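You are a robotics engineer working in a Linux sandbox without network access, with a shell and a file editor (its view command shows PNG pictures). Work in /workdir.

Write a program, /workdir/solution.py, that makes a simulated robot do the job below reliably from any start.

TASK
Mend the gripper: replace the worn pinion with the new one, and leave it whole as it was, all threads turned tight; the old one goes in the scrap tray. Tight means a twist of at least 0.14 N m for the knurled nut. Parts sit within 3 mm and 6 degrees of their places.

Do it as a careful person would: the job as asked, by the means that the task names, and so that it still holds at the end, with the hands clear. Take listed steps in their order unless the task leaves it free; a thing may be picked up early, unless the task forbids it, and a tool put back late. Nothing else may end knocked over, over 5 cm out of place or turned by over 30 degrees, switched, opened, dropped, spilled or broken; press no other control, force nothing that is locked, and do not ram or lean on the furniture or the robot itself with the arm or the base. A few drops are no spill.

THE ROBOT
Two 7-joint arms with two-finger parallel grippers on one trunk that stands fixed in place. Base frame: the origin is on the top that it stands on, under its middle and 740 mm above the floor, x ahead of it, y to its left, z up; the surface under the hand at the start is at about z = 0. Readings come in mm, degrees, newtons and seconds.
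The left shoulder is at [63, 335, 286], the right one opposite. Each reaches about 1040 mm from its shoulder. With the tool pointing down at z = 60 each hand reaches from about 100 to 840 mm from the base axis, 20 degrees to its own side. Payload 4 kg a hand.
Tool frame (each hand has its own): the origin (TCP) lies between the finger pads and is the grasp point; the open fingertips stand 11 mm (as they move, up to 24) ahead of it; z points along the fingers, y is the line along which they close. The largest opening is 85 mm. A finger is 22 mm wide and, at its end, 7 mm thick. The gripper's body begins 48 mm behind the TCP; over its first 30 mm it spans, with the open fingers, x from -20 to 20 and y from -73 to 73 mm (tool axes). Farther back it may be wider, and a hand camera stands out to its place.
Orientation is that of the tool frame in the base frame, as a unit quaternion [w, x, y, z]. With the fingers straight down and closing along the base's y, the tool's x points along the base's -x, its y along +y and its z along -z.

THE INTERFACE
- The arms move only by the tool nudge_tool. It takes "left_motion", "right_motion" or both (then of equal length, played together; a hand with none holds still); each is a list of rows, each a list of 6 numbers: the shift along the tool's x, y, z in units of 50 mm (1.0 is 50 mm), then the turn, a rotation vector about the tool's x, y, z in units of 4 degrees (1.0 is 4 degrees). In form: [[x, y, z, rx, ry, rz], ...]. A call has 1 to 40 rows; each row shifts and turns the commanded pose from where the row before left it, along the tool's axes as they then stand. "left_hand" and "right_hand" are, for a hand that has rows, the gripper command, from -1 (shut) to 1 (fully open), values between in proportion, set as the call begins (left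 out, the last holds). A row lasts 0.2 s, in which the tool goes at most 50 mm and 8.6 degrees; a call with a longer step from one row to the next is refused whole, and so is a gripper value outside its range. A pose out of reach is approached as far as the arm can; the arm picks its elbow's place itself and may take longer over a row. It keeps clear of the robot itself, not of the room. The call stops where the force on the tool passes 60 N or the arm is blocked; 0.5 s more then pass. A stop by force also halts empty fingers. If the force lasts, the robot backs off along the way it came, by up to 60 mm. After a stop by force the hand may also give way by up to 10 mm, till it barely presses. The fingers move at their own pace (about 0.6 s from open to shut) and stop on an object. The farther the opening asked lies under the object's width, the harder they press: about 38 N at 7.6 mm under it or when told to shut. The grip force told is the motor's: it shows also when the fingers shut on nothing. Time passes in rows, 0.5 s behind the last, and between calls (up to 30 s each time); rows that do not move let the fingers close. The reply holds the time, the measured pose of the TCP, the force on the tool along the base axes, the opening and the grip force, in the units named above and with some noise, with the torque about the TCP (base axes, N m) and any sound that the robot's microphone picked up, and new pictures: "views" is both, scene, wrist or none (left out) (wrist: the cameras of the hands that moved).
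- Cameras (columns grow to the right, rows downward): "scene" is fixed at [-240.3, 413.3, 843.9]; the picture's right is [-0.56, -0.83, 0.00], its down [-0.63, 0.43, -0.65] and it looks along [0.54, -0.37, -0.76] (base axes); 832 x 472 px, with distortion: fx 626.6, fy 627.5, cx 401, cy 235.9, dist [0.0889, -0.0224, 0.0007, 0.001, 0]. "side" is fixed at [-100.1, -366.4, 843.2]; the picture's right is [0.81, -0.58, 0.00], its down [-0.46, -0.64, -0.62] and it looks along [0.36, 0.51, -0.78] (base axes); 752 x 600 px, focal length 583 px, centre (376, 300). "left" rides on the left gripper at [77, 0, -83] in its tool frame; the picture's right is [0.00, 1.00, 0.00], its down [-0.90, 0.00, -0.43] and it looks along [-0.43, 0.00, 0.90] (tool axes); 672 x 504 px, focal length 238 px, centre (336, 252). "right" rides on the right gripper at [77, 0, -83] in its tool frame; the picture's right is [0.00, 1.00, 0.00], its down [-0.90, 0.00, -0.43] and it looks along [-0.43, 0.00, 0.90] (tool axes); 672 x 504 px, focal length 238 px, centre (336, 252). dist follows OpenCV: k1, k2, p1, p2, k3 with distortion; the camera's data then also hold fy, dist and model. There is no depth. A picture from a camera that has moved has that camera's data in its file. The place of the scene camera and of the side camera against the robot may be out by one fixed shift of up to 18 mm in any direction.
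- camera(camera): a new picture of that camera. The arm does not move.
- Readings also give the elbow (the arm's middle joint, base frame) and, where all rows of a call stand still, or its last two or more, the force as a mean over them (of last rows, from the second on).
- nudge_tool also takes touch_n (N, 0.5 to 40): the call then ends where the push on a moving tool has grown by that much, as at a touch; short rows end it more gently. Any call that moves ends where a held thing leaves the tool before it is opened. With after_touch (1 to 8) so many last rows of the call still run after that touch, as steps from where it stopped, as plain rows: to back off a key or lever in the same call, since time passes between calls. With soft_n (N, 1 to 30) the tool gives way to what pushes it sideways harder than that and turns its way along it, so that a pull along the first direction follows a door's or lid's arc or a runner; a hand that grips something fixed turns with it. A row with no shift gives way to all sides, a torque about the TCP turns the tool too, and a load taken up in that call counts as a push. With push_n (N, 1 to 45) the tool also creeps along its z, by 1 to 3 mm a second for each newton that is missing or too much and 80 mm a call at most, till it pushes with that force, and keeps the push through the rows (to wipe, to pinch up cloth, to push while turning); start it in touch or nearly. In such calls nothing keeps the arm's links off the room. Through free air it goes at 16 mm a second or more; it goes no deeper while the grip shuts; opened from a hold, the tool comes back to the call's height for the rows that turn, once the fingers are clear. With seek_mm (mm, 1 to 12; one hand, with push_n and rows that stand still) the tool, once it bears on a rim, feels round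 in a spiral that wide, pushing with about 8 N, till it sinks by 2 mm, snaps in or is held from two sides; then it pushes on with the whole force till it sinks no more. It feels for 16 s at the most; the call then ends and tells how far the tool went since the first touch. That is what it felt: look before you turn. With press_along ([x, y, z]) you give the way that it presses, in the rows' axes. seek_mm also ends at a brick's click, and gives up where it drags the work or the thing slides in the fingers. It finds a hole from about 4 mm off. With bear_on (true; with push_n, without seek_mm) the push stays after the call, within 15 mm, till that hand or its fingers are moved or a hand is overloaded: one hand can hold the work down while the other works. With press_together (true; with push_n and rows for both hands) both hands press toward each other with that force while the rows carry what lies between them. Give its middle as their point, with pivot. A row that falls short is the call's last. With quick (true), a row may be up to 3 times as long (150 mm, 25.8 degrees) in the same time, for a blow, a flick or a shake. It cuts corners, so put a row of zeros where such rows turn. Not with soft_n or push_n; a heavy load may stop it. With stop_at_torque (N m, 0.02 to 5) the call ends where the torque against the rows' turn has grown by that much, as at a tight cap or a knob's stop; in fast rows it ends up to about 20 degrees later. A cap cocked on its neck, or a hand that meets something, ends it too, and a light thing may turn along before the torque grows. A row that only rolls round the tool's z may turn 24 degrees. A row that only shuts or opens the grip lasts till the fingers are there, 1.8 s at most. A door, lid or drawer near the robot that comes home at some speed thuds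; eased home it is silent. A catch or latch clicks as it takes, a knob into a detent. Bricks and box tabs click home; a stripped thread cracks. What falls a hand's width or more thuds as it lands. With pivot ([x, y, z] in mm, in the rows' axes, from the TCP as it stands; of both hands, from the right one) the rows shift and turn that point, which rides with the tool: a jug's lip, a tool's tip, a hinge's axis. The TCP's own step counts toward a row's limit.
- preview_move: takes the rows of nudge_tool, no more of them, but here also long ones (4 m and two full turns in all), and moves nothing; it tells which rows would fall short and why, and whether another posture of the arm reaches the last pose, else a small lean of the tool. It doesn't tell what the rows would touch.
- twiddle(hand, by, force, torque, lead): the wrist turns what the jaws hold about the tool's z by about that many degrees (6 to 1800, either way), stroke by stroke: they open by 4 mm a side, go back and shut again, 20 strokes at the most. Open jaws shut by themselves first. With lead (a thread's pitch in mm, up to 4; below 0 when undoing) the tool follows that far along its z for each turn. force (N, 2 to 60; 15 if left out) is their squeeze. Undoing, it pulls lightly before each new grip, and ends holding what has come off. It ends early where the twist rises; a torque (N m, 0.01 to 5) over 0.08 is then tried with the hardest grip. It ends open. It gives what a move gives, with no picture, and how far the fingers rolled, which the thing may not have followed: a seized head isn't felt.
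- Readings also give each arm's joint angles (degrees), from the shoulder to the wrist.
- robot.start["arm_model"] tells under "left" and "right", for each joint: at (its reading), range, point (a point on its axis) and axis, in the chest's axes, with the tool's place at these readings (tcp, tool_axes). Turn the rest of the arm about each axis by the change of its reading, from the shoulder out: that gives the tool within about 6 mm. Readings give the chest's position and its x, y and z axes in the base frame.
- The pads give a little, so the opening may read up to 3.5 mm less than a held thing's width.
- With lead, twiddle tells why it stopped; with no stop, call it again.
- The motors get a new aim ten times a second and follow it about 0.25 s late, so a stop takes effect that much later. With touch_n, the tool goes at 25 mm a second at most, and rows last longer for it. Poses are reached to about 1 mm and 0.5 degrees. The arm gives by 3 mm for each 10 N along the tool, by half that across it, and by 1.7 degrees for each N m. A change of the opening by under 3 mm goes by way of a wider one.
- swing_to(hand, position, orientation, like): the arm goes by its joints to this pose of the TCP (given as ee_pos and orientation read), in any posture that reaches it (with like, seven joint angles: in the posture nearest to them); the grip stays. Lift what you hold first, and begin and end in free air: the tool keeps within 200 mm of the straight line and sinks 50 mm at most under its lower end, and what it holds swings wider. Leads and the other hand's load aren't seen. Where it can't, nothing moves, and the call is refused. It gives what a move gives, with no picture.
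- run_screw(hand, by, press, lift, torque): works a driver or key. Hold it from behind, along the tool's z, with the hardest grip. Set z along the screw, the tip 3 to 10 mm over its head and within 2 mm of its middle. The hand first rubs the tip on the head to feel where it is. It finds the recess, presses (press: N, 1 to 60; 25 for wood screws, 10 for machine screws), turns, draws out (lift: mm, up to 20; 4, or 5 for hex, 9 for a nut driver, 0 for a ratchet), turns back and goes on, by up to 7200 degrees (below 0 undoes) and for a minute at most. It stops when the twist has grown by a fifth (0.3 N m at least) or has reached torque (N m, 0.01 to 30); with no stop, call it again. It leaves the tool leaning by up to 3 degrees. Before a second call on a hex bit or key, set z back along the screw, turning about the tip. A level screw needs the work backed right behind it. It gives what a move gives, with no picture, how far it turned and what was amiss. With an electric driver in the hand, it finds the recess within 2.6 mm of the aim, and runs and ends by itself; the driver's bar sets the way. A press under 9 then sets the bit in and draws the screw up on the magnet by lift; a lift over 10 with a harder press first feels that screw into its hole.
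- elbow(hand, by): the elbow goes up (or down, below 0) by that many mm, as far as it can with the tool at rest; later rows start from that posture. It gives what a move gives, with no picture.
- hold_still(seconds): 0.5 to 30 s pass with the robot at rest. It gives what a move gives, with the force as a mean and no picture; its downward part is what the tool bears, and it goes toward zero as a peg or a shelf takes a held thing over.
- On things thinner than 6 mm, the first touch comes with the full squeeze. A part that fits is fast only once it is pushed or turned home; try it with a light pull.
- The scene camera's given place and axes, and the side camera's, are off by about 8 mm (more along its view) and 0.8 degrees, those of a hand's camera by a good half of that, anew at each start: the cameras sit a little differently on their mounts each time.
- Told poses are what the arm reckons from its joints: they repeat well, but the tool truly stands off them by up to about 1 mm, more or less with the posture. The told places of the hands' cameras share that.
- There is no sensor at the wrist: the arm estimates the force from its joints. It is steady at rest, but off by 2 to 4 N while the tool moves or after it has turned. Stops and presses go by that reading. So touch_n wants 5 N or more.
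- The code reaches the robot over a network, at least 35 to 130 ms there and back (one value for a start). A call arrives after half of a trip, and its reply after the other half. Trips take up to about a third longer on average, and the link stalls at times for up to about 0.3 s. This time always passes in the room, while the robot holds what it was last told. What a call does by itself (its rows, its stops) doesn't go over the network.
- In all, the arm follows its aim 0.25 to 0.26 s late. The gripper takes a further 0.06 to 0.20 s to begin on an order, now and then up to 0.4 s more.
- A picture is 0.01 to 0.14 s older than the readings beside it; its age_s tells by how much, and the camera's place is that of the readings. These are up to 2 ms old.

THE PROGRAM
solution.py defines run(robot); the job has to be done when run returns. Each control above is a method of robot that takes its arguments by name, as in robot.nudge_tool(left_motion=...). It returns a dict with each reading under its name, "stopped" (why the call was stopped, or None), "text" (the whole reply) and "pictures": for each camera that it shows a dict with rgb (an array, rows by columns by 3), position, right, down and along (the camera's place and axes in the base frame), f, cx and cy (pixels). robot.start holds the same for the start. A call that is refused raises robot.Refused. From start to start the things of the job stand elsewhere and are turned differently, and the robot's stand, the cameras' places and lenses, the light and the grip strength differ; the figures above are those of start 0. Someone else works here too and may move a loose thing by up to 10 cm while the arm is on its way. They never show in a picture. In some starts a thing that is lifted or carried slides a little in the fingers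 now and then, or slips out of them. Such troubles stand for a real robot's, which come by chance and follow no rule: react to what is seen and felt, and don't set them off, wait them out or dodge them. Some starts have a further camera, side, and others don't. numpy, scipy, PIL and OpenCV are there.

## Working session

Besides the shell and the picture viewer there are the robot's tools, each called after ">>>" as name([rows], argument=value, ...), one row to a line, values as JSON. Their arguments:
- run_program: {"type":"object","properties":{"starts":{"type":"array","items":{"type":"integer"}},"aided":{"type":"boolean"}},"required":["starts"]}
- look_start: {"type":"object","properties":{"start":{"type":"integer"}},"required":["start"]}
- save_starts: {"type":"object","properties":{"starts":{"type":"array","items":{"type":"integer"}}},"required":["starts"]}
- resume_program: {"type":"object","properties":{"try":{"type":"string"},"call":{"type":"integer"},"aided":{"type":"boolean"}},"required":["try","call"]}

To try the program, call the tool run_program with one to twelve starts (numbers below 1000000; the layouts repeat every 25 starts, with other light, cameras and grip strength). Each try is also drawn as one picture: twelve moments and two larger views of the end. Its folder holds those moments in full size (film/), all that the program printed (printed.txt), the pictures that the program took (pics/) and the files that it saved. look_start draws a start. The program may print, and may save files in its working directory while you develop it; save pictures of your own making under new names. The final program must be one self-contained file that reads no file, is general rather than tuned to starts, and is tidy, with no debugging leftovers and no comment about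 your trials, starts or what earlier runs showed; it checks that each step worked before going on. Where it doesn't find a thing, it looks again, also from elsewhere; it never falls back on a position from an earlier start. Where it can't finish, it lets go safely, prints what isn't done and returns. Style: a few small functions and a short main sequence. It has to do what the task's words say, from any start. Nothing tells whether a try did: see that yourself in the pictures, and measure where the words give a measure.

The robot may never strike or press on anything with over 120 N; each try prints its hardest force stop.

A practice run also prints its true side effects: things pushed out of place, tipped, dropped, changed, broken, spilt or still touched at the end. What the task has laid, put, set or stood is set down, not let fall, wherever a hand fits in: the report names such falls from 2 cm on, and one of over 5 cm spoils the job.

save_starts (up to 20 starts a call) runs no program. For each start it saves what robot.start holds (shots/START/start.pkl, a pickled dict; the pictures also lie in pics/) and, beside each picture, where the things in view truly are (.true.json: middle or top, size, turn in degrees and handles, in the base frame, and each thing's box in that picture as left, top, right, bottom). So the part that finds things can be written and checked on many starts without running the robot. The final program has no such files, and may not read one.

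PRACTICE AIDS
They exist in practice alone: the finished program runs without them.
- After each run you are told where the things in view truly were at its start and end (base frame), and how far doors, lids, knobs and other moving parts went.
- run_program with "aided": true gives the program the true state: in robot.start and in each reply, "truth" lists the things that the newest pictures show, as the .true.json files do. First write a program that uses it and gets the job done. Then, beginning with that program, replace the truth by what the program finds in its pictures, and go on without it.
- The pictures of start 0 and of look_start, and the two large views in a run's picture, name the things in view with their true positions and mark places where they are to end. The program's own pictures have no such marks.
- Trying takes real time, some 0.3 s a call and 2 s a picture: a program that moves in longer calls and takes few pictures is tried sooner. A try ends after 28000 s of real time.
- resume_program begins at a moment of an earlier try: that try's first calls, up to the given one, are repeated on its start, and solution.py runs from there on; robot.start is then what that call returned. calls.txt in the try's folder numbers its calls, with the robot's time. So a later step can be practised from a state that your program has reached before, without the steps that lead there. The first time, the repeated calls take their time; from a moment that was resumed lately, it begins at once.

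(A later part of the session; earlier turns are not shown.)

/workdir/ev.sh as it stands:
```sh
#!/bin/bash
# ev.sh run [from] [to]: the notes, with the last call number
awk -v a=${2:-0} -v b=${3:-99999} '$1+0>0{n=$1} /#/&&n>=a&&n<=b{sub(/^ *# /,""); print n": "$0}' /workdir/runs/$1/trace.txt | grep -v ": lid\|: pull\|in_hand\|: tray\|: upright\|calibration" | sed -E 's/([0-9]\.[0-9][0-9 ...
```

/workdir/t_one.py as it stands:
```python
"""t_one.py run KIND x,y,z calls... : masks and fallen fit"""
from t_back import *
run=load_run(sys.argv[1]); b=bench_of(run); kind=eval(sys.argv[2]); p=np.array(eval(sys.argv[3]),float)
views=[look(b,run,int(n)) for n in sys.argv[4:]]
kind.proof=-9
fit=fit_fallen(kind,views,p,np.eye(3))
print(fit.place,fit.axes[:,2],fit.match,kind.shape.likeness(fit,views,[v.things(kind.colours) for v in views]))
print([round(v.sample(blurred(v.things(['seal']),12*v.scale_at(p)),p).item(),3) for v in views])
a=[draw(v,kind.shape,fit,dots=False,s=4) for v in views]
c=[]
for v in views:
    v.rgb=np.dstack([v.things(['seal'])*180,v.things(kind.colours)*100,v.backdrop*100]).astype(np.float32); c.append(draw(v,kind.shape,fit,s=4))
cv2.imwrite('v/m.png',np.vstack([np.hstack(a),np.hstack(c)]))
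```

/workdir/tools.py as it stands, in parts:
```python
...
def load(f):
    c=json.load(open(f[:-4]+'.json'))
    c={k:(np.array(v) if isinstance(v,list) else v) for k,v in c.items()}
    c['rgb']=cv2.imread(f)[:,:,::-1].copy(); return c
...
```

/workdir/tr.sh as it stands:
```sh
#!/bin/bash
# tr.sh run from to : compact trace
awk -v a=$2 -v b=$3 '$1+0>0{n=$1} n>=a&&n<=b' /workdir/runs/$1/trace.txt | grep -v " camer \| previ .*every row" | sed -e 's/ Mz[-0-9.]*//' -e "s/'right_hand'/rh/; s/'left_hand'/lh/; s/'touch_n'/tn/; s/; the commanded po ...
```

>>> run_program(starts=[0,3,14,21,1,4,6,9,10,12,17,19], aided=true)

```text
start 0: the program ran to its end; ended at 865 s after 451 calls; force stops 0; side effects: none; picture: runs/027_start0/film.png
truly, at the start (base frame, mm): gripper housing middle [216.0, 82.0, 34.0], turned -49.0 degrees; finger rack middle [217.0, 71.0, 52.0], turned -49.0 degrees; finger rack middle [214.0, 94.0, 52.0], turned 131.0 degrees; pinion middle [31.0, 81.0, 11.0], turned 100.0 degrees; bearing bridge middle [216.0, 82.0, 61.0], turned -49.0 degrees; knurled nut middle [188.0, 58.0, 73.0], turned -49.0 degrees; knurled nut middle [244.0, 107.0, 73.0], turned -49.0 degrees; worn pinion middle [216.0, 82.0, 37.0], turned -49.0 degrees; scrap tray top [200.0, -170.0, 4.0], turned 90.0 degrees; leaflet middle [466.0, 99.0, 133.0], turned -80.0 degrees; scrap tray middle [200.0, -170.0, 8.0], turned -90.0 degrees; spares dish middle [200.0, 320.0, 8.0], turned -90.0 degrees
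truly, at the end (base frame, mm): gripper housing middle [216.0, 82.0, 34.0], turned -49.0 degrees; finger rack middle [218.0, 71.0, 52.0], turned -49.0 degrees; finger rack middle [214.0, 94.0, 52.0], turned 132.0 degrees; pinion middle [216.0, 83.0, 37.0], turned 102.0 degrees; bearing bridge middle [216.0, 82.0, 61.0], turned -49.0 degrees; knurled nut middle [188.0, 58.0, 73.0], turned -157.0 degrees; knurled nut middle [244.0, 107.0, 73.0], turned -157.0 degrees; worn pinion middle [213.0, -158.0, 15.0], turned -111.0 degrees; scrap tray top [200.0, -170.0, 4.0], turned 90.0 degrees; spares dish middle [200.0, 320.0, 8.0], turned -90.0 degrees
The first nut: dropped on purpose.
The second nut: it slipped out of the fingers.
The bridge: dropped on purpose.
real 1076 sim 865.0 calls 451 MB 212

start 3: the program ran to its end; ended at 966 s after 464 calls; force stops 0; side effects: none; picture: runs/027_start3/film.png
truly, at the start (base frame, mm): gripper housing middle [170.0, 81.0, 34.0], turned -66.0 degrees; finger rack middle [168.0, 70.0, 52.0], turned -66.0 degrees; finger rack middle [172.0, 93.0, 52.0], turned 114.0 degrees; pinion middle [211.0, 454.0, 11.0], turned -27.0 degrees; bearing bridge middle [170.0, 81.0, 61.0], turned -66.0 degrees; knurled nut middle [136.0, 67.0, 73.0], turned -66.0 degrees; knurled nut middle [204.0, 96.0, 73.0], turned -66.0 degrees; worn pinion middle [170.0, 81.0, 37.0], turned -66.0 degrees; scrap tray top [200.0, -170.0, 4.0], turned 90.0 degrees; leaflet middle [431.0, 104.0, 133.0], turned -84.0 degrees; scrap tray middle [200.0, -170.0, 8.0], turned -90.0 degrees; spares dish middle [200.0, 320.0, 8.0], turned -90.0 degrees
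truly, at the end (base frame, mm): gripper housing middle [170.0, 81.0, 34.0], turned -67.0 degrees; finger rack middle [168.0, 69.0, 52.0], turned -67.0 degrees; finger rack middle [172.0, 93.0, 52.0], turned 114.0 degrees; pinion middle [171.0, 81.0, 37.0], turned 23.0 degrees; bearing bridge middle [170.0, 80.0, 61.0], turned -67.0 degrees; knurled nut middle [136.0, 66.0, 73.0], turned -167.0 degrees; knurled nut middle [204.0, 96.0, 73.0], turned -168.0 degrees; worn pinion middle [225.0, -156.0, 16.0], turned 154.0 degrees; scrap tray top [200.0, -170.0, 4.0], turned 90.0 degrees; spares dish middle [200.0, 320.0, 8.0], turned -90.0 degrees
The worn pinion: dropped on purpose.
real 1421 sim 966.2 calls 464 MB 212

start 14: the program ran to its end; ended at 792 s after 409 calls; force stops 0; side effects: none; picture: runs/027_start14/film.png
truly, at the start (base frame, mm): gripper housing middle [188.0, 32.0, 34.0], turned -85.0 degrees; finger rack middle [182.0, 22.0, 52.0], turned -85.0 degrees; finger rack middle [193.0, 43.0, 52.0], turned 95.0 degrees; pinion middle [72.0, 129.0, 11.0], turned -49.0 degrees; bearing bridge middle [187.0, 32.0, 61.0], turned -85.0 degrees; knurled nut middle [151.0, 29.0, 73.0], turned -85.0 degrees; knurled nut middle [224.0, 36.0, 73.0], turned -85.0 degrees; worn pinion middle [187.0, 32.0, 37.0], turned -85.0 degrees; scrap tray top [200.0, -170.0, 4.0], turned 90.0 degrees; leaflet middle [428.0, 109.0, 133.0], turned -96.0 degrees; scrap tray middle [200.0, -170.0, 8.0], turned -90.0 degrees; spares dish middle [200.0, 320.0, 8.0], turned -90.0 degrees
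truly, at the end (base frame, mm): gripper housing middle [187.0, 32.0, 34.0], turned -85.0 degrees; finger rack middle [182.0, 21.0, 52.0], turned -85.0 degrees; finger rack middle [193.0, 42.0, 52.0], turned 95.0 degrees; pinion middle [187.0, 32.0, 37.0], turned -85.0 degrees; bearing bridge middle [187.0, 33.0, 61.0], turned -85.0 degrees; knurled nut middle [151.0, 28.0, 73.0], turned 172.0 degrees; knurled nut middle [224.0, 35.0, 73.0], turned 157.0 degrees; worn pinion middle [212.0, -156.0, 15.0], turned -104.0 degrees; scrap tray top [200.0, -170.0, 4.0], turned 90.0 degrees; spares dish middle [200.0, 320.0, 8.0], turned -90.0 degrees
real 994 sim 791.6 calls 409 MB 212

start 21: the program ran to its end; ended at 515 s after 253 calls; force stops 0; side effects: none; picture: runs/027_start21/film.png
truly, at the start (base frame, mm): gripper housing middle [174.0, 123.0, 34.0], turned -73.0 degrees; finger rack middle [170.0, 112.0, 52.0], turned -73.0 degrees; finger rack middle [177.0, 135.0, 52.0], turned 107.0 degrees; pinion middle [289.0, 203.0, 11.0], turned -98.0 degrees; bearing bridge middle [174.0, 123.0, 61.0], turned -73.0 degrees; knurled nut middle [138.0, 112.0, 73.0], turned -73.0 degrees; knurled nut middle [209.0, 134.0, 73.0], turned -73.0 degrees; worn pinion middle [174.0, 123.0, 37.0], turned -73.0 degrees; scrap tray top [200.0, -170.0, 4.0], turned 90.0 degrees; leaflet middle [475.0, 48.0, 133.0], turned -82.0 degrees; spares dish middle [200.0, 320.0, 8.0], turned -90.0 degrees; scrap tray middle [200.0, -170.0, 8.0], turned -90.0 degrees
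truly, at the end (base frame, mm): gripper housing middle [174.0, 123.0, 34.0], turned -73.0 degrees; finger rack middle [170.0, 112.0, 52.0], turned -73.0 degrees; finger rack middle [177.0, 135.0, 52.0], turned 108.0 degrees; pinion middle [289.0, 203.0, 11.0], turned -98.0 degrees; bearing bridge middle [174.0, 123.0, 61.0], turned -72.0 degrees; knurled nut middle [189.0, 126.0, 85.0], turned -81.0 degrees; knurled nut middle [209.0, 134.0, 73.0], turned -72.0 degrees; worn pinion middle [174.0, 123.0, 37.0], turned -73.0 degrees; scrap tray top [200.0, -170.0, 4.0], turned 90.0 degrees; spares dish middle [200.0, 320.0, 8.0], turned -90.0 degrees
The first nut: dropped on purpose.
Stopped, because the first nut was not found. Not done: take off the first nut, take off the second nut, take off the bridge, take off the bearing, scrap the worn pinion, fit in the new pinion, fit in the bearing, fit in the bridge, screw on the first nut, screw on the second nut.
real 918 sim 514.5 calls 253 MB 210

start 1: the program ran to its end; ended at 777 s after 407 calls; force stops 0; side effects: none; picture: runs/027_start1/film.png
truly, at the start (base frame, mm): gripper housing middle [162.0, 69.0, 34.0], turned -97.0 degrees; finger rack middle [154.0, 60.0, 52.0], turned -97.0 degrees; finger rack middle [170.0, 78.0, 52.0], turned 83.0 degrees; pinion middle [284.0, 13.0, 11.0], turned 133.0 degrees; bearing bridge middle [162.0, 69.0, 61.0], turned -97.0 degrees; knurled nut middle [125.0, 73.0, 73.0], turned -97.0 degrees; knurled nut middle [199.0, 64.0, 73.0], turned -97.0 degrees; worn pinion middle [162.0, 69.0, 37.0], turned -97.0 degrees; scrap tray top [200.0, -170.0, 4.0], turned 90.0 degrees; leaflet middle [430.0, 1.0, 133.0], turned -89.0 degrees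; scrap tray middle [200.0, -170.0, 8.0], turned -90.0 degrees; spares dish middle [200.0, 320.0, 8.0], turned -90.0 degrees
truly, at the end (base frame, mm): gripper housing middle [162.0, 69.0, 34.0], turned -97.0 degrees; finger rack middle [154.0, 60.0, 52.0], turned -97.0 degrees; finger rack middle [170.0, 78.0, 52.0], turned 83.0 degrees; pinion middle [162.0, 69.0, 37.0], turned 114.0 degrees; bearing bridge middle [161.0, 68.0, 61.0], turned -97.0 degrees; knurled nut middle [125.0, 73.0, 73.0], turned 170.0 degrees; knurled nut middle [199.0, 64.0, 73.0], turned 173.0 degrees; worn pinion middle [213.0, -158.0, 15.0], turned -99.0 degrees; scrap tray top [200.0, -170.0, 4.0], turned 90.0 degrees; spares dish middle [200.0, 320.0, 8.0], turned -90.0 degrees
real 1008 sim 777.5 calls 407 MB 212

start 4: the program ran to its end; ended at 783 s after 420 calls; force stops 0; side effects: none; picture: runs/027_start4/film.png
truly, at the start (base frame, mm): gripper housing middle [238.0, 39.0, 34.0], turned -74.0 degrees; finger rack middle [234.0, 28.0, 52.0], turned -74.0 degrees; finger rack middle [241.0, 51.0, 52.0], turned 106.0 degrees; pinion middle [124.0, 96.0, 11.0], turned 12.0 degrees; bearing bridge middle [238.0, 39.0, 61.0], turned -74.0 degrees; knurled nut middle [202.0, 29.0, 73.0], turned -74.0 degrees; knurled nut middle [273.0, 49.0, 73.0], turned -74.0 degrees; worn pinion middle [238.0, 39.0, 37.0], turned -74.0 degrees; scrap tray top [200.0, -170.0, 4.0], turned 90.0 degrees; leaflet middle [464.0, 52.0, 133.0], turned -94.0 degrees; scrap tray middle [200.0, -170.0, 8.0], turned -90.0 degrees; spares dish middle [200.0, 320.0, 8.0], turned -90.0 degrees
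truly, at the end (base frame, mm): gripper housing middle [237.0, 39.0, 34.0], turned -74.0 degrees; finger rack middle [233.0, 28.0, 52.0], turned -74.0 degrees; finger rack middle [240.0, 50.0, 52.0], turned 106.0 degrees; pinion middle [237.0, 39.0, 37.0], turned 15.0 degrees; bearing bridge middle [237.0, 39.0, 61.0], turned -75.0 degrees; knurled nut middle [201.0, 29.0, 73.0], turned 179.0 degrees; knurled nut middle [272.0, 49.0, 73.0], turned -168.0 degrees; worn pinion middle [213.0, -157.0, 15.0], turned -97.0 degrees; scrap tray top [200.0, -170.0, 4.0], turned 90.0 degrees; spares dish middle [200.0, 320.0, 8.0], turned -90.0 degrees
The bridge: dropped on purpose.
real 1050 sim 783.0 calls 420 MB 212

start 6: the program ran to its end; ended at 922 s after 480 calls; force stops 0; side effects: none; picture: runs/027_start6/film.png
truly, at the start (base frame, mm): gripper housing middle [225.0, 49.0, 34.0], turned -66.0 degrees; finger rack middle [223.0, 37.0, 52.0], turned -66.0 degrees; finger rack middle [227.0, 60.0, 52.0], turned 114.0 degrees; pinion middle [57.0, 242.0, 11.0], turned 130.0 degrees; bearing bridge middle [225.0, 49.0, 61.0], turned -66.0 degrees; knurled nut middle [191.0, 34.0, 73.0], turned -66.0 degrees; knurled nut middle [259.0, 64.0, 73.0], turned -66.0 degrees; worn pinion middle [225.0, 49.0, 37.0], turned -66.0 degrees; scrap tray top [200.0, -170.0, 4.0], turned 90.0 degrees; leaflet middle [474.0, 37.0, 133.0], turned -98.0 degrees; scrap tray middle [200.0, -170.0, 8.0], turned -90.0 degrees; spares dish middle [200.0, 320.0, 8.0], turned -90.0 degrees
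truly, at the end (base frame, mm): gripper housing middle [225.0, 49.0, 34.0], turned -66.0 degrees; finger rack middle [223.0, 37.0, 52.0], turned -66.0 degrees; finger rack middle [227.0, 60.0, 52.0], turned 114.0 degrees; pinion middle [225.0, 49.0, 37.0], turned 144.0 degrees; bearing bridge middle [225.0, 49.0, 61.0], turned -66.0 degrees; knurled nut middle [191.0, 34.0, 73.0], turned -160.0 degrees; knurled nut middle [259.0, 64.0, 73.0], turned -155.0 degrees; worn pinion middle [213.0, -157.0, 15.0], turned -172.0 degrees; scrap tray top [200.0, -170.0, 4.0], turned 90.0 degrees; spares dish middle [200.0, 320.0, 8.0], turned -90.0 degrees
The worn pinion: dropped on purpose.
real 1179 sim 922.4 calls 480 MB 212

start 9: the program ran to its end; ended at 1218 s after 615 calls; force stops 0; side effects: none; picture: runs/027_start9/film.png
truly, at the start (base frame, mm): gripper housing middle [166.0, 46.0, 34.0], turned -101.0 degrees; finger rack middle [158.0, 37.0, 52.0], turned -101.0 degrees; finger rack middle [174.0, 54.0, 52.0], turned 79.0 degrees; pinion middle [98.0, 229.0, 11.0], turned 16.0 degrees; bearing bridge middle [166.0, 46.0, 61.0], turned -101.0 degrees; knurled nut middle [130.0, 52.0, 73.0], turned -101.0 degrees; knurled nut middle [202.0, 39.0, 73.0], turned -101.0 degrees; worn pinion middle [166.0, 46.0, 37.0], turned -101.0 degrees; scrap tray top [200.0, -270.0, 4.0], turned 90.0 degrees; leaflet middle [468.0, -15.0, 133.0], turned -99.0 degrees; spares dish middle [200.0, 220.0, 8.0], turned -90.0 degrees; scrap tray middle [200.0, -270.0, 8.0], turned -90.0 degrees
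truly, at the end (base frame, mm): gripper housing middle [166.0, 45.0, 34.0], turned -101.0 degrees; finger rack middle [158.0, 37.0, 52.0], turned -101.0 degrees; finger rack middle [175.0, 54.0, 52.0], turned 79.0 degrees; pinion middle [166.0, 46.0, 37.0], turned -101.0 degrees; bearing bridge middle [166.0, 46.0, 61.0], turned -100.0 degrees; knurled nut middle [130.0, 52.0, 73.0], turned 155.0 degrees; knurled nut middle [203.0, 39.0, 73.0], turned 170.0 degrees; worn pinion middle [221.0, -262.0, 15.0], turned -113.0 degrees; scrap tray top [200.0, -270.0, 4.0], turned 90.0 degrees; scrap tray middle [200.0, -270.0, 8.0], turned -90.0 degrees; spares dish middle [200.0, 220.0, 8.0], turned -90.0 degrees
The new pinion: it slipped out of the fingers.
The bearing: dropped on purpose.
The first nut: dropped on purpose.
real 1601 sim 1217.9 calls 615 MB 212

start 10: the program ran to its end; ended at 1099 s after 536 calls; force stops 0; side effects: none; picture: runs/027_start10/film.png
truly, at the start (base frame, mm): gripper housing middle [211.0, 74.0, 34.0], turned -108.0 degrees; finger rack middle [202.0, 66.0, 52.0], turned -108.0 degrees; finger rack middle [221.0, 81.0, 52.0], turned 72.0 degrees; pinion middle [116.0, 221.0, 11.0], turned -149.0 degrees; bearing bridge middle [211.0, 74.0, 61.0], turned -108.0 degrees; knurled nut middle [176.0, 85.0, 73.0], turned -108.0 degrees; knurled nut middle [247.0, 63.0, 73.0], turned -108.0 degrees; worn pinion middle [211.0, 74.0, 37.0], turned -108.0 degrees; scrap tray top [200.0, -170.0, 4.0], turned 90.0 degrees; leaflet middle [448.0, 11.0, 133.0], turned -103.0 degrees; scrap tray middle [200.0, -170.0, 8.0], turned -90.0 degrees; spares dish middle [200.0, 320.0, 8.0], turned -90.0 degrees
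truly, at the end (base frame, mm): gripper housing middle [212.0, 73.0, 34.0], turned -108.0 degrees; finger rack middle [202.0, 66.0, 52.0], turned -108.0 degrees; finger rack middle [221.0, 81.0, 52.0], turned 72.0 degrees; pinion middle [211.0, 74.0, 37.0], turned -168.0 degrees; bearing bridge middle [212.0, 73.0, 61.0], turned -108.0 degrees; knurled nut middle [176.0, 85.0, 73.0], turned 151.0 degrees; knurled nut middle [247.0, 62.0, 73.0], turned -23.0 degrees; worn pinion middle [214.0, -156.0, 15.0], turned -99.0 degrees; scrap tray top [200.0, -170.0, 4.0], turned 90.0 degrees; spares dish middle [200.0, 320.0, 8.0], turned -90.0 degrees
The second nut: dropped on purpose.
The bearing: dropped on purpose.
real 1595 sim 1099.3 calls 536 MB 213

start 12: the program ran to its end; ended at 773 s after 401 calls; force stops 0; side effects: none; picture: runs/027_start12/film.png
truly, at the start (base frame, mm): gripper housing middle [166.0, 21.0, 34.0], turned -60.0 degrees; finger rack middle [166.0, 9.0, 52.0], turned -60.0 degrees; finger rack middle [167.0, 33.0, 52.0], turned 120.0 degrees; pinion middle [130.0, 185.0, 15.0], turned 16.0 degrees; bearing bridge middle [166.0, 21.0, 61.0], turned -60.0 degrees; knurled nut middle [134.0, 2.0, 73.0], turned -60.0 degrees; knurled nut middle [199.0, 39.0, 73.0], turned -60.0 degrees; worn pinion middle [166.0, 21.0, 37.0], turned -60.0 degrees; scrap tray top [200.0, -270.0, 4.0], turned 90.0 degrees; leaflet middle [425.0, -24.0, 133.0], turned -81.0 degrees; scrap tray middle [200.0, -270.0, 8.0], turned -90.0 degrees; spares dish middle [153.0, 226.0, 8.0], turned -90.0 degrees
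truly, at the end (base frame, mm): gripper housing middle [167.0, 21.0, 34.0], turned -60.0 degrees; finger rack middle [170.0, 3.0, 54.0], turned -62.0 degrees; finger rack middle [167.0, 33.0, 52.0], turned 120.0 degrees; pinion middle [57.0, -62.0, 12.0], turned 88.0 degrees; ball bearing middle [276.0, -147.0, 4.0], turned -75.0 degrees; bearing bridge middle [277.0, 250.0, 9.0], turned -76.0 degrees; knurled nut middle [225.0, 125.0, 15.0], turned -124.0 degrees; knurled nut middle [234.0, -97.0, 15.0], turned -137.0 degrees; worn pinion middle [219.0, -266.0, 15.0], turned -129.0 degrees; scrap tray top [200.0, -270.0, 4.0], turned 90.0 degrees; scrap tray middle [200.0, -270.0, 8.0], turned -90.0 degrees
The first nut: dropped on purpose.
The new pinion: dropped on purpose.
The new pinion: the fingers met something on their way down.
Stopped, because the new pinion was not found. Not done: fit in the new pinion, fit in the bearing, fit in the bridge, screw on the first nut, screw on the second nut.
real 1209 sim 772.7 calls 401 MB 213

start 17: the program ran to its end; ended at 804 s after 414 calls; force stops 0; side effects: none; picture: runs/027_start17/film.png
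truly, at the start (base frame, mm): gripper housing middle [206.0, 100.0, 34.0], turned -74.0 degrees; finger rack middle [202.0, 88.0, 52.0], turned -74.0 degrees; finger rack middle [209.0, 111.0, 52.0], turned 106.0 degrees; pinion middle [69.0, 103.0, 11.0], turned 67.0 degrees; bearing bridge middle [206.0, 100.0, 61.0], turned -74.0 degrees; knurled nut middle [170.0, 90.0, 73.0], turned -74.0 degrees; knurled nut middle [241.0, 110.0, 73.0], turned -74.0 degrees; worn pinion middle [206.0, 100.0, 37.0], turned -74.0 degrees; scrap tray top [200.0, -170.0, 4.0], turned 90.0 degrees; leaflet middle [450.0, 149.0, 133.0], turned -86.0 degrees; scrap tray middle [200.0, -170.0, 8.0], turned -90.0 degrees; spares dish middle [200.0, 320.0, 8.0], turned -90.0 degrees
truly, at the end (base frame, mm): gripper housing middle [206.0, 100.0, 34.0], turned -74.0 degrees; finger rack middle [202.0, 88.0, 52.0], turned -74.0 degrees; finger rack middle [209.0, 111.0, 52.0], turned 106.0 degrees; pinion middle [206.0, 100.0, 37.0], turned 46.0 degrees; bearing bridge middle [206.0, 100.0, 61.0], turned -74.0 degrees; knurled nut middle [170.0, 90.0, 73.0], turned 179.0 degrees; knurled nut middle [241.0, 110.0, 73.0], turned 164.0 degrees; worn pinion middle [213.0, -157.0, 15.0], turned -98.0 degrees; scrap tray top [200.0, -170.0, 4.0], turned 90.0 degrees; spares dish middle [200.0, 320.0, 8.0], turned -90.0 degrees; leaflet middle [450.0, 149.0, 133.0], turned -86.0 degrees
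The bridge: dropped on purpose.
real 1055 sim 804.1 calls 414 MB 212

start 19: the program ran to its end; ended at 391 s after 225 calls; force stops 0; side effects: none; picture: runs/027_start19/film.png
truly, at the start (base frame, mm): gripper housing middle [135.0, 70.0, 34.0], turned -96.0 degrees; finger rack middle [127.0, 61.0, 52.0], turned -96.0 degrees; finger rack middle [142.0, 80.0, 52.0], turned 84.0 degrees; pinion middle [252.0, 95.0, 11.0], turned 50.0 degrees; bearing bridge middle [135.0, 70.0, 61.0], turned -96.0 degrees; knurled nut middle [98.0, 74.0, 73.0], turned -96.0 degrees; knurled nut middle [172.0, 67.0, 73.0], turned -96.0 degrees; worn pinion middle [135.0, 70.0, 37.0], turned -96.0 degrees; scrap tray top [200.0, -170.0, 4.0], turned 90.0 degrees; leaflet middle [444.0, 155.0, 133.0], turned -80.0 degrees; scrap tray middle [200.0, -170.0, 8.0], turned -90.0 degrees; spares dish middle [200.0, 320.0, 8.0], turned -90.0 degrees
truly, at the end (base frame, mm): gripper housing middle [135.0, 70.0, 34.0], turned -96.0 degrees; finger rack middle [127.0, 61.0, 52.0], turned -96.0 degrees; finger rack middle [142.0, 80.0, 52.0], turned 84.0 degrees; pinion middle [252.0, 95.0, 11.0], turned 50.0 degrees; bearing bridge middle [133.0, 66.0, 69.0], turned -99.0 degrees; knurled nut middle [244.0, 22.0, 15.0], turned 165.0 degrees; knurled nut middle [177.0, 205.0, 15.0], turned -171.0 degrees; worn pinion middle [135.0, 70.0, 37.0], turned -96.0 degrees; scrap tray top [200.0, -170.0, 4.0], turned 90.0 degrees; spares dish middle [200.0, 320.0, 8.0], turned -90.0 degrees; leaflet middle [444.0, 155.0, 133.0], turned -80.0 degrees
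The first nut: dropped on purpose.
The bridge: it slipped out of the fingers.
Stopped, because the bridge was not found. Not done: take off the bridge, take off the bearing, scrap the worn pinion, fit in the new pinion, fit in the bearing, fit in the bridge, screw on the first nut, screw on the second nut.
real 519 sim 391.0 calls 225 MB 212
```

```bash
cd /workdir; ./ev.sh 027_start19 165 | sed 's/np.float64//g' | head -14; W=160 ./tr.sh 027_start19 183 192 | grep -v "#"; echo; ./ev.sh 027_start21 90 | sed 's/np.float64//g' | head -12; echo;  ./ev.sh 027_start12 230 | sed 's/np.float64//g' | head -32
```

```text
165: set_down second nut [176.0,204.0,0.0] -0.1
168: seen_at second nut [176.0,204.0,30.0] [0.43,0.86,0.0] 0.59 TRUE [177.0,205.0,15.0] yaw -171.0 tilt 0
178: MISHAP bridge it slipped out of the fingers
187: locate bridge [203.67,-1.74,18.0] [203.67,-1.74,18.0] -8.97 0.0 None TRUE [133.0,66.0,69.0] yaw -99.0 tilt 15
186 r9 {rh: 0.65} t335.8 [203.2,-1.0,73.4] [-0.1,-0.1,0.1] F[2.6,4.0,-3.8] g69.9/0.0
190 r17 {rh: 0.65} t342.6 [248.7,30.9,325.6] [-117.6,0.2,-0.0] F[-1.0,-0.1,-2.9] g69.9/0.0

100: INJECT first nut [189.05,125.02,138.5] [14.89,-2.73,138.5]
102: MISHAP first nut dropped on purpose
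112: locate first nut [210.1,122.95,82.8] [209.5,134.38,87.65] 164.98 0.0 ((0.44),0.0) TRUE [209.0,134.0,73.0] yaw -72.0 tilt 0
143: guess first nut [384.49,-52.39,21.0] 130.0
152: locate first nut [384.49,-52.39,30.0] [384.49,-52.39,30.0] 97.79 0.0 None TRUE [209.0,134.0,73.0] yaw -72.0 tilt 0
152: guess first nut [350.81,197.88,21.0] 156.62
161: locate first nut [350.81,197.88,30.0] [350.81,197.88,30.0] 97.33 0.0 None TRUE [209.0,134.0,73.0] yaw -72.0 tilt 0
168: guess first nut [159.69,258.39,21.0] 86.97
180: blob [189.69,255.89,10.5] 0.50
185: fallen [179.4,267.18,11.02] [-0.92,0.34,0.21] 0.14 0.19
185: fallen [203.13,261.78,-2.31] [0.82,-0.01,-0.57] 0.19 0.22
185: locate first nut [159.69,258.39,30.0] [203.13,261.78,-2.31] 140.25 124.64 ((0.19),(0.33)) TRUE [209.0,134.0,73.0] yaw -72.0 tilt 0

239: INJECT new pinion [162.14,16.56,125.23] [-5.94,-1.29,125.23]
241: MISHAP new pinion dropped on purpose
251: locate new pinion [166.64,20.64,51.0] [166.64,20.64,51.0] 29.85 0.0 None TRUE [161.0,-14.0,48.0] yaw -20.0 tilt 116
251: guess new pinion [156.2,-42.75,15.4] 71.53
267: blob [163.7,-15.25,50.5] 1.01
271: fallen [167.39,-22.42,42.33] [0.54,-0.72,-0.44] 0.27 0.54
271: fallen [167.27,-22.4,42.3] [0.53,-0.72,-0.45] 0.27 0.54
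271: locate new pinion [156.2,-42.75,22.0] [167.39,-22.42,42.33] 25.13 116.0 ((0.27),(-0.21)) TRUE [161.0,-14.0,48.0] yaw -20.0 tilt 116
279: blob [162.39,-14.92,53.0] 1.0
283: fallen [167.5,-22.3,42.65] [0.53,-0.72,-0.44] 0.28 0.59
283: fallen [167.52,-22.38,42.74] [0.53,-0.73,-0.44] 0.27 0.58
283: locate new pinion [167.39,-22.42,42.33] [167.5,-22.3,42.65] 36.31 116.0 ((0.28),(-0.26)) TRUE [161.0,-14.0,48.0] yaw -20.0 tilt 116
289: MISHAP new pinion the fingers met something on their way down
299: locate new pinion [167.5,-22.3,42.65] [167.5,-22.3,42.65] 36.31 116.0 None TRUE [57.0,-62.0,12.0] yaw 88.0 tilt 116
299: guess new pinion [140.31,4.25,15.4] 94.37
307: locate new pinion [140.31,4.25,22.0] [140.31,4.25,22.0] -32.17 0.0 None TRUE [57.0,-62.0,12.0] yaw 88.0 tilt 116
307: guess new pinion [179.3,-5.52,15.4] 108.2
315: locate new pinion [179.3,-5.52,22.0] [179.3,-5.52,22.0] 17.21 0.0 None TRUE [57.0,-62.0,12.0] yaw 88.0 tilt 116
319: guess new pinion [56.08,-61.34,15.4] 47.22
328: blob [58.58,-61.34,3.0] 0.94
331: fallen [59.37,-60.23,-18.87] [-0.0,-0.0,-1.0] 0.37 0.53
331: fallen [65.15,-62.15,-16.93] [0.26,-0.04,-0.96] 0.41 0.56
331: locate new pinion [56.08,-61.34,22.0] [65.15,-62.15,-16.93] 115.87 164.57 ((0.41),(-0.23)) TRUE [57.0,-62.0,12.0] yaw 88.0 tilt 116
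367: guess new pinion [65.48,-57.74,15.4] 43.2
373: blob [57.98,-62.74,3.0] 0.97
376: fallen [59.54,-60.47,-19.75] [0.0,-0.0,-1.0] 0.37 0.54
376: fallen [61.86,-57.52,-17.37] [0.19,0.17,-0.97] 0.38 0.57
376: locate new pinion [65.48,-57.74,22.0] [59.54,-60.47,-19.75] 53.89 180.0 ((0.37),(-0.21)) TRUE [57.0,-62.0,12.0] yaw 88.0 tilt 116
376: guess new pinion [140.31,4.25,15.4] 94.37
387: locate new pinion [140.31,4.25,22.0] [140.31,4.25,22.0] -32.17 0.0 None TRUE [57.0,-62.0,12.0] yaw 88.0 tilt 116
387: guess new pinion [179.3,-5.52,15.4] 108.2
395: locate new pinion [179.3,-5.52,22.0] [179.3,-5.52,22.0] 17.21 0.0 None TRUE [57.0,-62.0,12.0] yaw 88.0 tilt 116
```

```bash
cd /workdir && W=170 ./tr.sh 027_start12 284 292 | grep -v "#"; grep " camer " runs/027_start12/trace.txt | awk '$1>319 && $1<=376 {printf $1" "}'; echo; python t_one.py 027_start12 NEW_PINION 58.6,-61.3,3 $(grep " camer " runs/027_start12/trace.txt | awk '$1>319 && $1<=331 {printf $1" "}'); python - <<'EOF'
import pickle
log=pickle.load(open('/workdir/runs/027_start12/log.pkl','rb'))
last=None
for n,name,k,r,p in log:
    if 236<n<300 and r.get('truth'):
        s=[(t['name'][:3],t['centre'],t['yaw'],t['tilt']) for t in r['truth'] if t['name'] in('pinion','finger rack')]
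        if s and s!=last: print(n,name[:5],s); last=s
EOF
```

```text
286 r17 {rh: -0.11} t533.7 [166.7,-20.3,86.4] [-53.3,50.2,0.3] F[1.0,2.9,2.5] g38.0/0.6
287 elbow r0 {'by': 110.1} t536.8 [166.4,-20.7,86.2] [-53.3,50.2,0.3] F[2.4,1.4,0.1] g38.0/0.1
288 r2  t537.8 [166.5,-20.8,87.3] [-53.8,50.2,0.3] F[3.3,0.9,-0.4] g38.0/0.1
289 r7 {tn: 8} t538.9 [165.7,-20.0,85.1] [-53.4,50.2,0.6] F[-0.7,-0.1,0.7] g38.0/0.5 STOP stopped in row 3 (right hand): the force on the tool changed by as much as was a
290 r1 {rh: 0.13} t539.8 [166.1,-20.5,85.3] [-54.0,50.1,-0.2] F[-1.5,0.7,0.9] g48.1/0.0
291 r4  t541.2 [165.7,-20.9,130.2] [-53.9,50.1,-0.1] F[-2.0,0.9,0.9] g48.1/0.2
325 328 331 339 343 346 349 352 355 361 364 367 370 373 376 
[ 65.33 -60.07 -17.5 ] [ 0.25  0.03 -0.97] 0.4267988944217288 0.31393299
[0.0, 0.0, 0.0]
237 previ [('fin', [166.0, 9.0, 52.0], -60.0, 0), ('fin', [167.0, 33.0, 52.0], 120.0, 0), ('pin', [131.0, 185.0, 35.0], 16.0, 1)]
239 nudge [('fin', [166.0, 9.0, 52.0], -60.0, 0), ('fin', [167.0, 33.0, 52.0], 120.0, 0), ('pin', [162.0, 16.0, 101.0], 29.0, 0)]
240 nudge [('fin', [166.0, 9.0, 52.0], -60.0, 0), ('fin', [167.0, 33.0, 52.0], 120.0, 0), ('pin', [161.0, -14.0, 48.0], -20.0, 116)]
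286 nudge [('fin', [168.0, 6.0, 56.0], -60.0, 7), ('fin', [167.0, 33.0, 52.0], 120.0, 0), ('pin', [84.0, -62.0, 13.0], 178.0, 124)]
287 elbow [('fin', [169.0, 5.0, 56.0], -62.0, 6), ('fin', [167.0, 33.0, 52.0], 120.0, 0), ('pin', [57.0, -62.0, 12.0], 88.0, 116)]
288 nudge [('fin', [169.0, 5.0, 54.0], -62.0, 3), ('fin', [167.0, 33.0, 52.0], 120.0, 0), ('pin', [57.0, -62.0, 12.0], 88.0, 116)]
289 nudge [('fin', [169.0, 4.0, 54.0], -62.0, 3), ('fin', [167.0, 33.0, 52.0], 120.0, 0), ('pin', [57.0, -62.0, 12.0], 88.0, 116)]
290 nudge [('fin', [170.0, 3.0, 54.0], -62.0, 3), ('fin', [167.0, 33.0, 52.0], 120.0, 0), ('pin', [57.0, -62.0, 12.0], 88.0, 116)]
```

View /workdir/v/m.png

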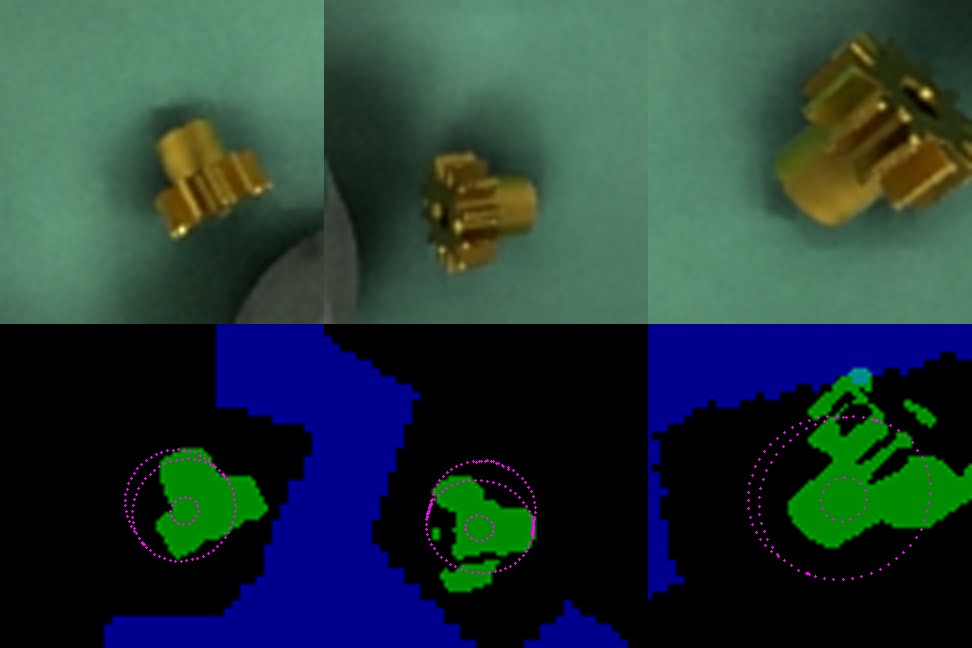

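```bash
cd /workdir && cat t_slips.py | head -30; python t_slips.py 2>&1 | cut -c1-170 | tail -32
```

```text
import glob,re,json,os,numpy as np
n=0
for d in sorted(glob.glob('runs/*')):
    f=d+'/trace.txt'
    if not os.path.exists(f): continue
    L=open(f).read().split('\n'); cal=[l for l in L if '# calibration' in l]
    if not cal: continue
    try: c=json.loads(cal[0][cal[0].index('['):cal[0].index(']')+1])
    except Exception: continue
    if any('slide_on' in l or 'MISHAP' in l for l in L): n+=1
    for i,l in enumerate(L):
        if 'MISHAP' in l and ('slipped' in l or 'no longer' in l):
            prev=[x for x in L[:i] if re.match(r'\d+ nudge',x)][-1]; p=eval(re.search(r't[\d.]+ (\[.*?\])',prev)[1])
            nxt=[x for x in L[i:i+60] if 'TRUE' in x and 'locate' in x]
            t=re.search(r'TRUE (\[.*?\]) yaw \S+ tilt (\S+)',nxt[0]) if nxt else None
            e=eval(t[1]) if t else None
            print(d[5:].replace('_start','/'),prev.split()[0],l.split('MISHAP ')[1][:22],f"at d{np.hypot(p[0]-c[6],p[1]-c[7]):.0f} z{p[2]:.0f}",e and f"-> d{np.hypot(e[0]-c[6],e[1]-c[7]):.0f} z{e[2]:.0f} tilt{t[2]} rolled{np.hypot(e[0]-p[0],e[1]-p[1]):.0f}")
print(n)
011/0 238 new pinion it is no lo at d2 z84 -> d1 z47 tilt3 rolled2
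017/0 236 new pinion it slipped  at d2 z127 -> d132 z12 tilt116 rolled133
017/6 312 bridge it slipped out  at d45 z121 -> d149 z9 tilt0 rolled104
017/9 233 bearing it slipped out at d1 z114 -> d116 z4 tilt0 rolled117
018/14 205 new pinion it is no lo at d151 z56 -> d149 z11 tilt0 rolled3
018/16 54 new pinion it slipped  at d133 z74 -> d251 z12 tilt116 rolled137
019/11 345 second nut it slipped  at d104 z96 -> d221 z15 tilt0 rolled119
019/18 205 worn pinion it slipped at d101 z113 -> d25 z44 tilt89 rolled122
020/22 482 worn pinion it slipped at d109 z69 -> d120 z12 tilt116 rolled32
020/24 179 bridge it slipped out  at d168 z75 -> d115 z9 tilt0 rolled53
020/24 253 worn pinion it slipped at d171 z30 -> d249 z16 tilt115 rolled99
021/14 509 bearing it slipped out at d129 z84 -> d100 z4 tilt180 rolled227
021/21 268 new pinion it slipped  at d1 z112 -> d70 z12 tilt115 rolled70
021/22 320 bridge it slipped out  at d30 z81 -> d33 z51 tilt110 rolled12
021/23 239 worn pinion it slipped at d0 z98 -> d0 z37 tilt0 rolled0
021/23 303 new pinion it slipped  at d29 z113 -> d124 z11 tilt0 rolled95
021/23 382 bridge it is no longer at d159 z52 -> d158 z9 tilt0 rolled1
024/119 231 new pinion it slipped  at d1 z110 -> d88 z11 tilt0 rolled89
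024/120 174 bridge it slipped out  at d210 z117 -> d101 z19 tilt15 rolled109
024/120 304 bearing it slipped out at d29 z115 -> d202 z10 tilt90 rolled174
025/129 200 worn pinion it is no l at d1 z98 -> d1 z37 tilt0 rolled1
025/129 276 new pinion it slipped  at d25 z104 -> d95 z11 tilt0 rolled71
027/0 166 second nut it slipped  at d136 z55 -> d134 z15 tilt0 rolled2
027/19 178 bridge it slipped out  at d100 z115 -> d4 z69 tilt15 rolled98
027/9 236 new pinion it slipped  at d84 z119 -> d146 z11 tilt0 rolled62
83
```

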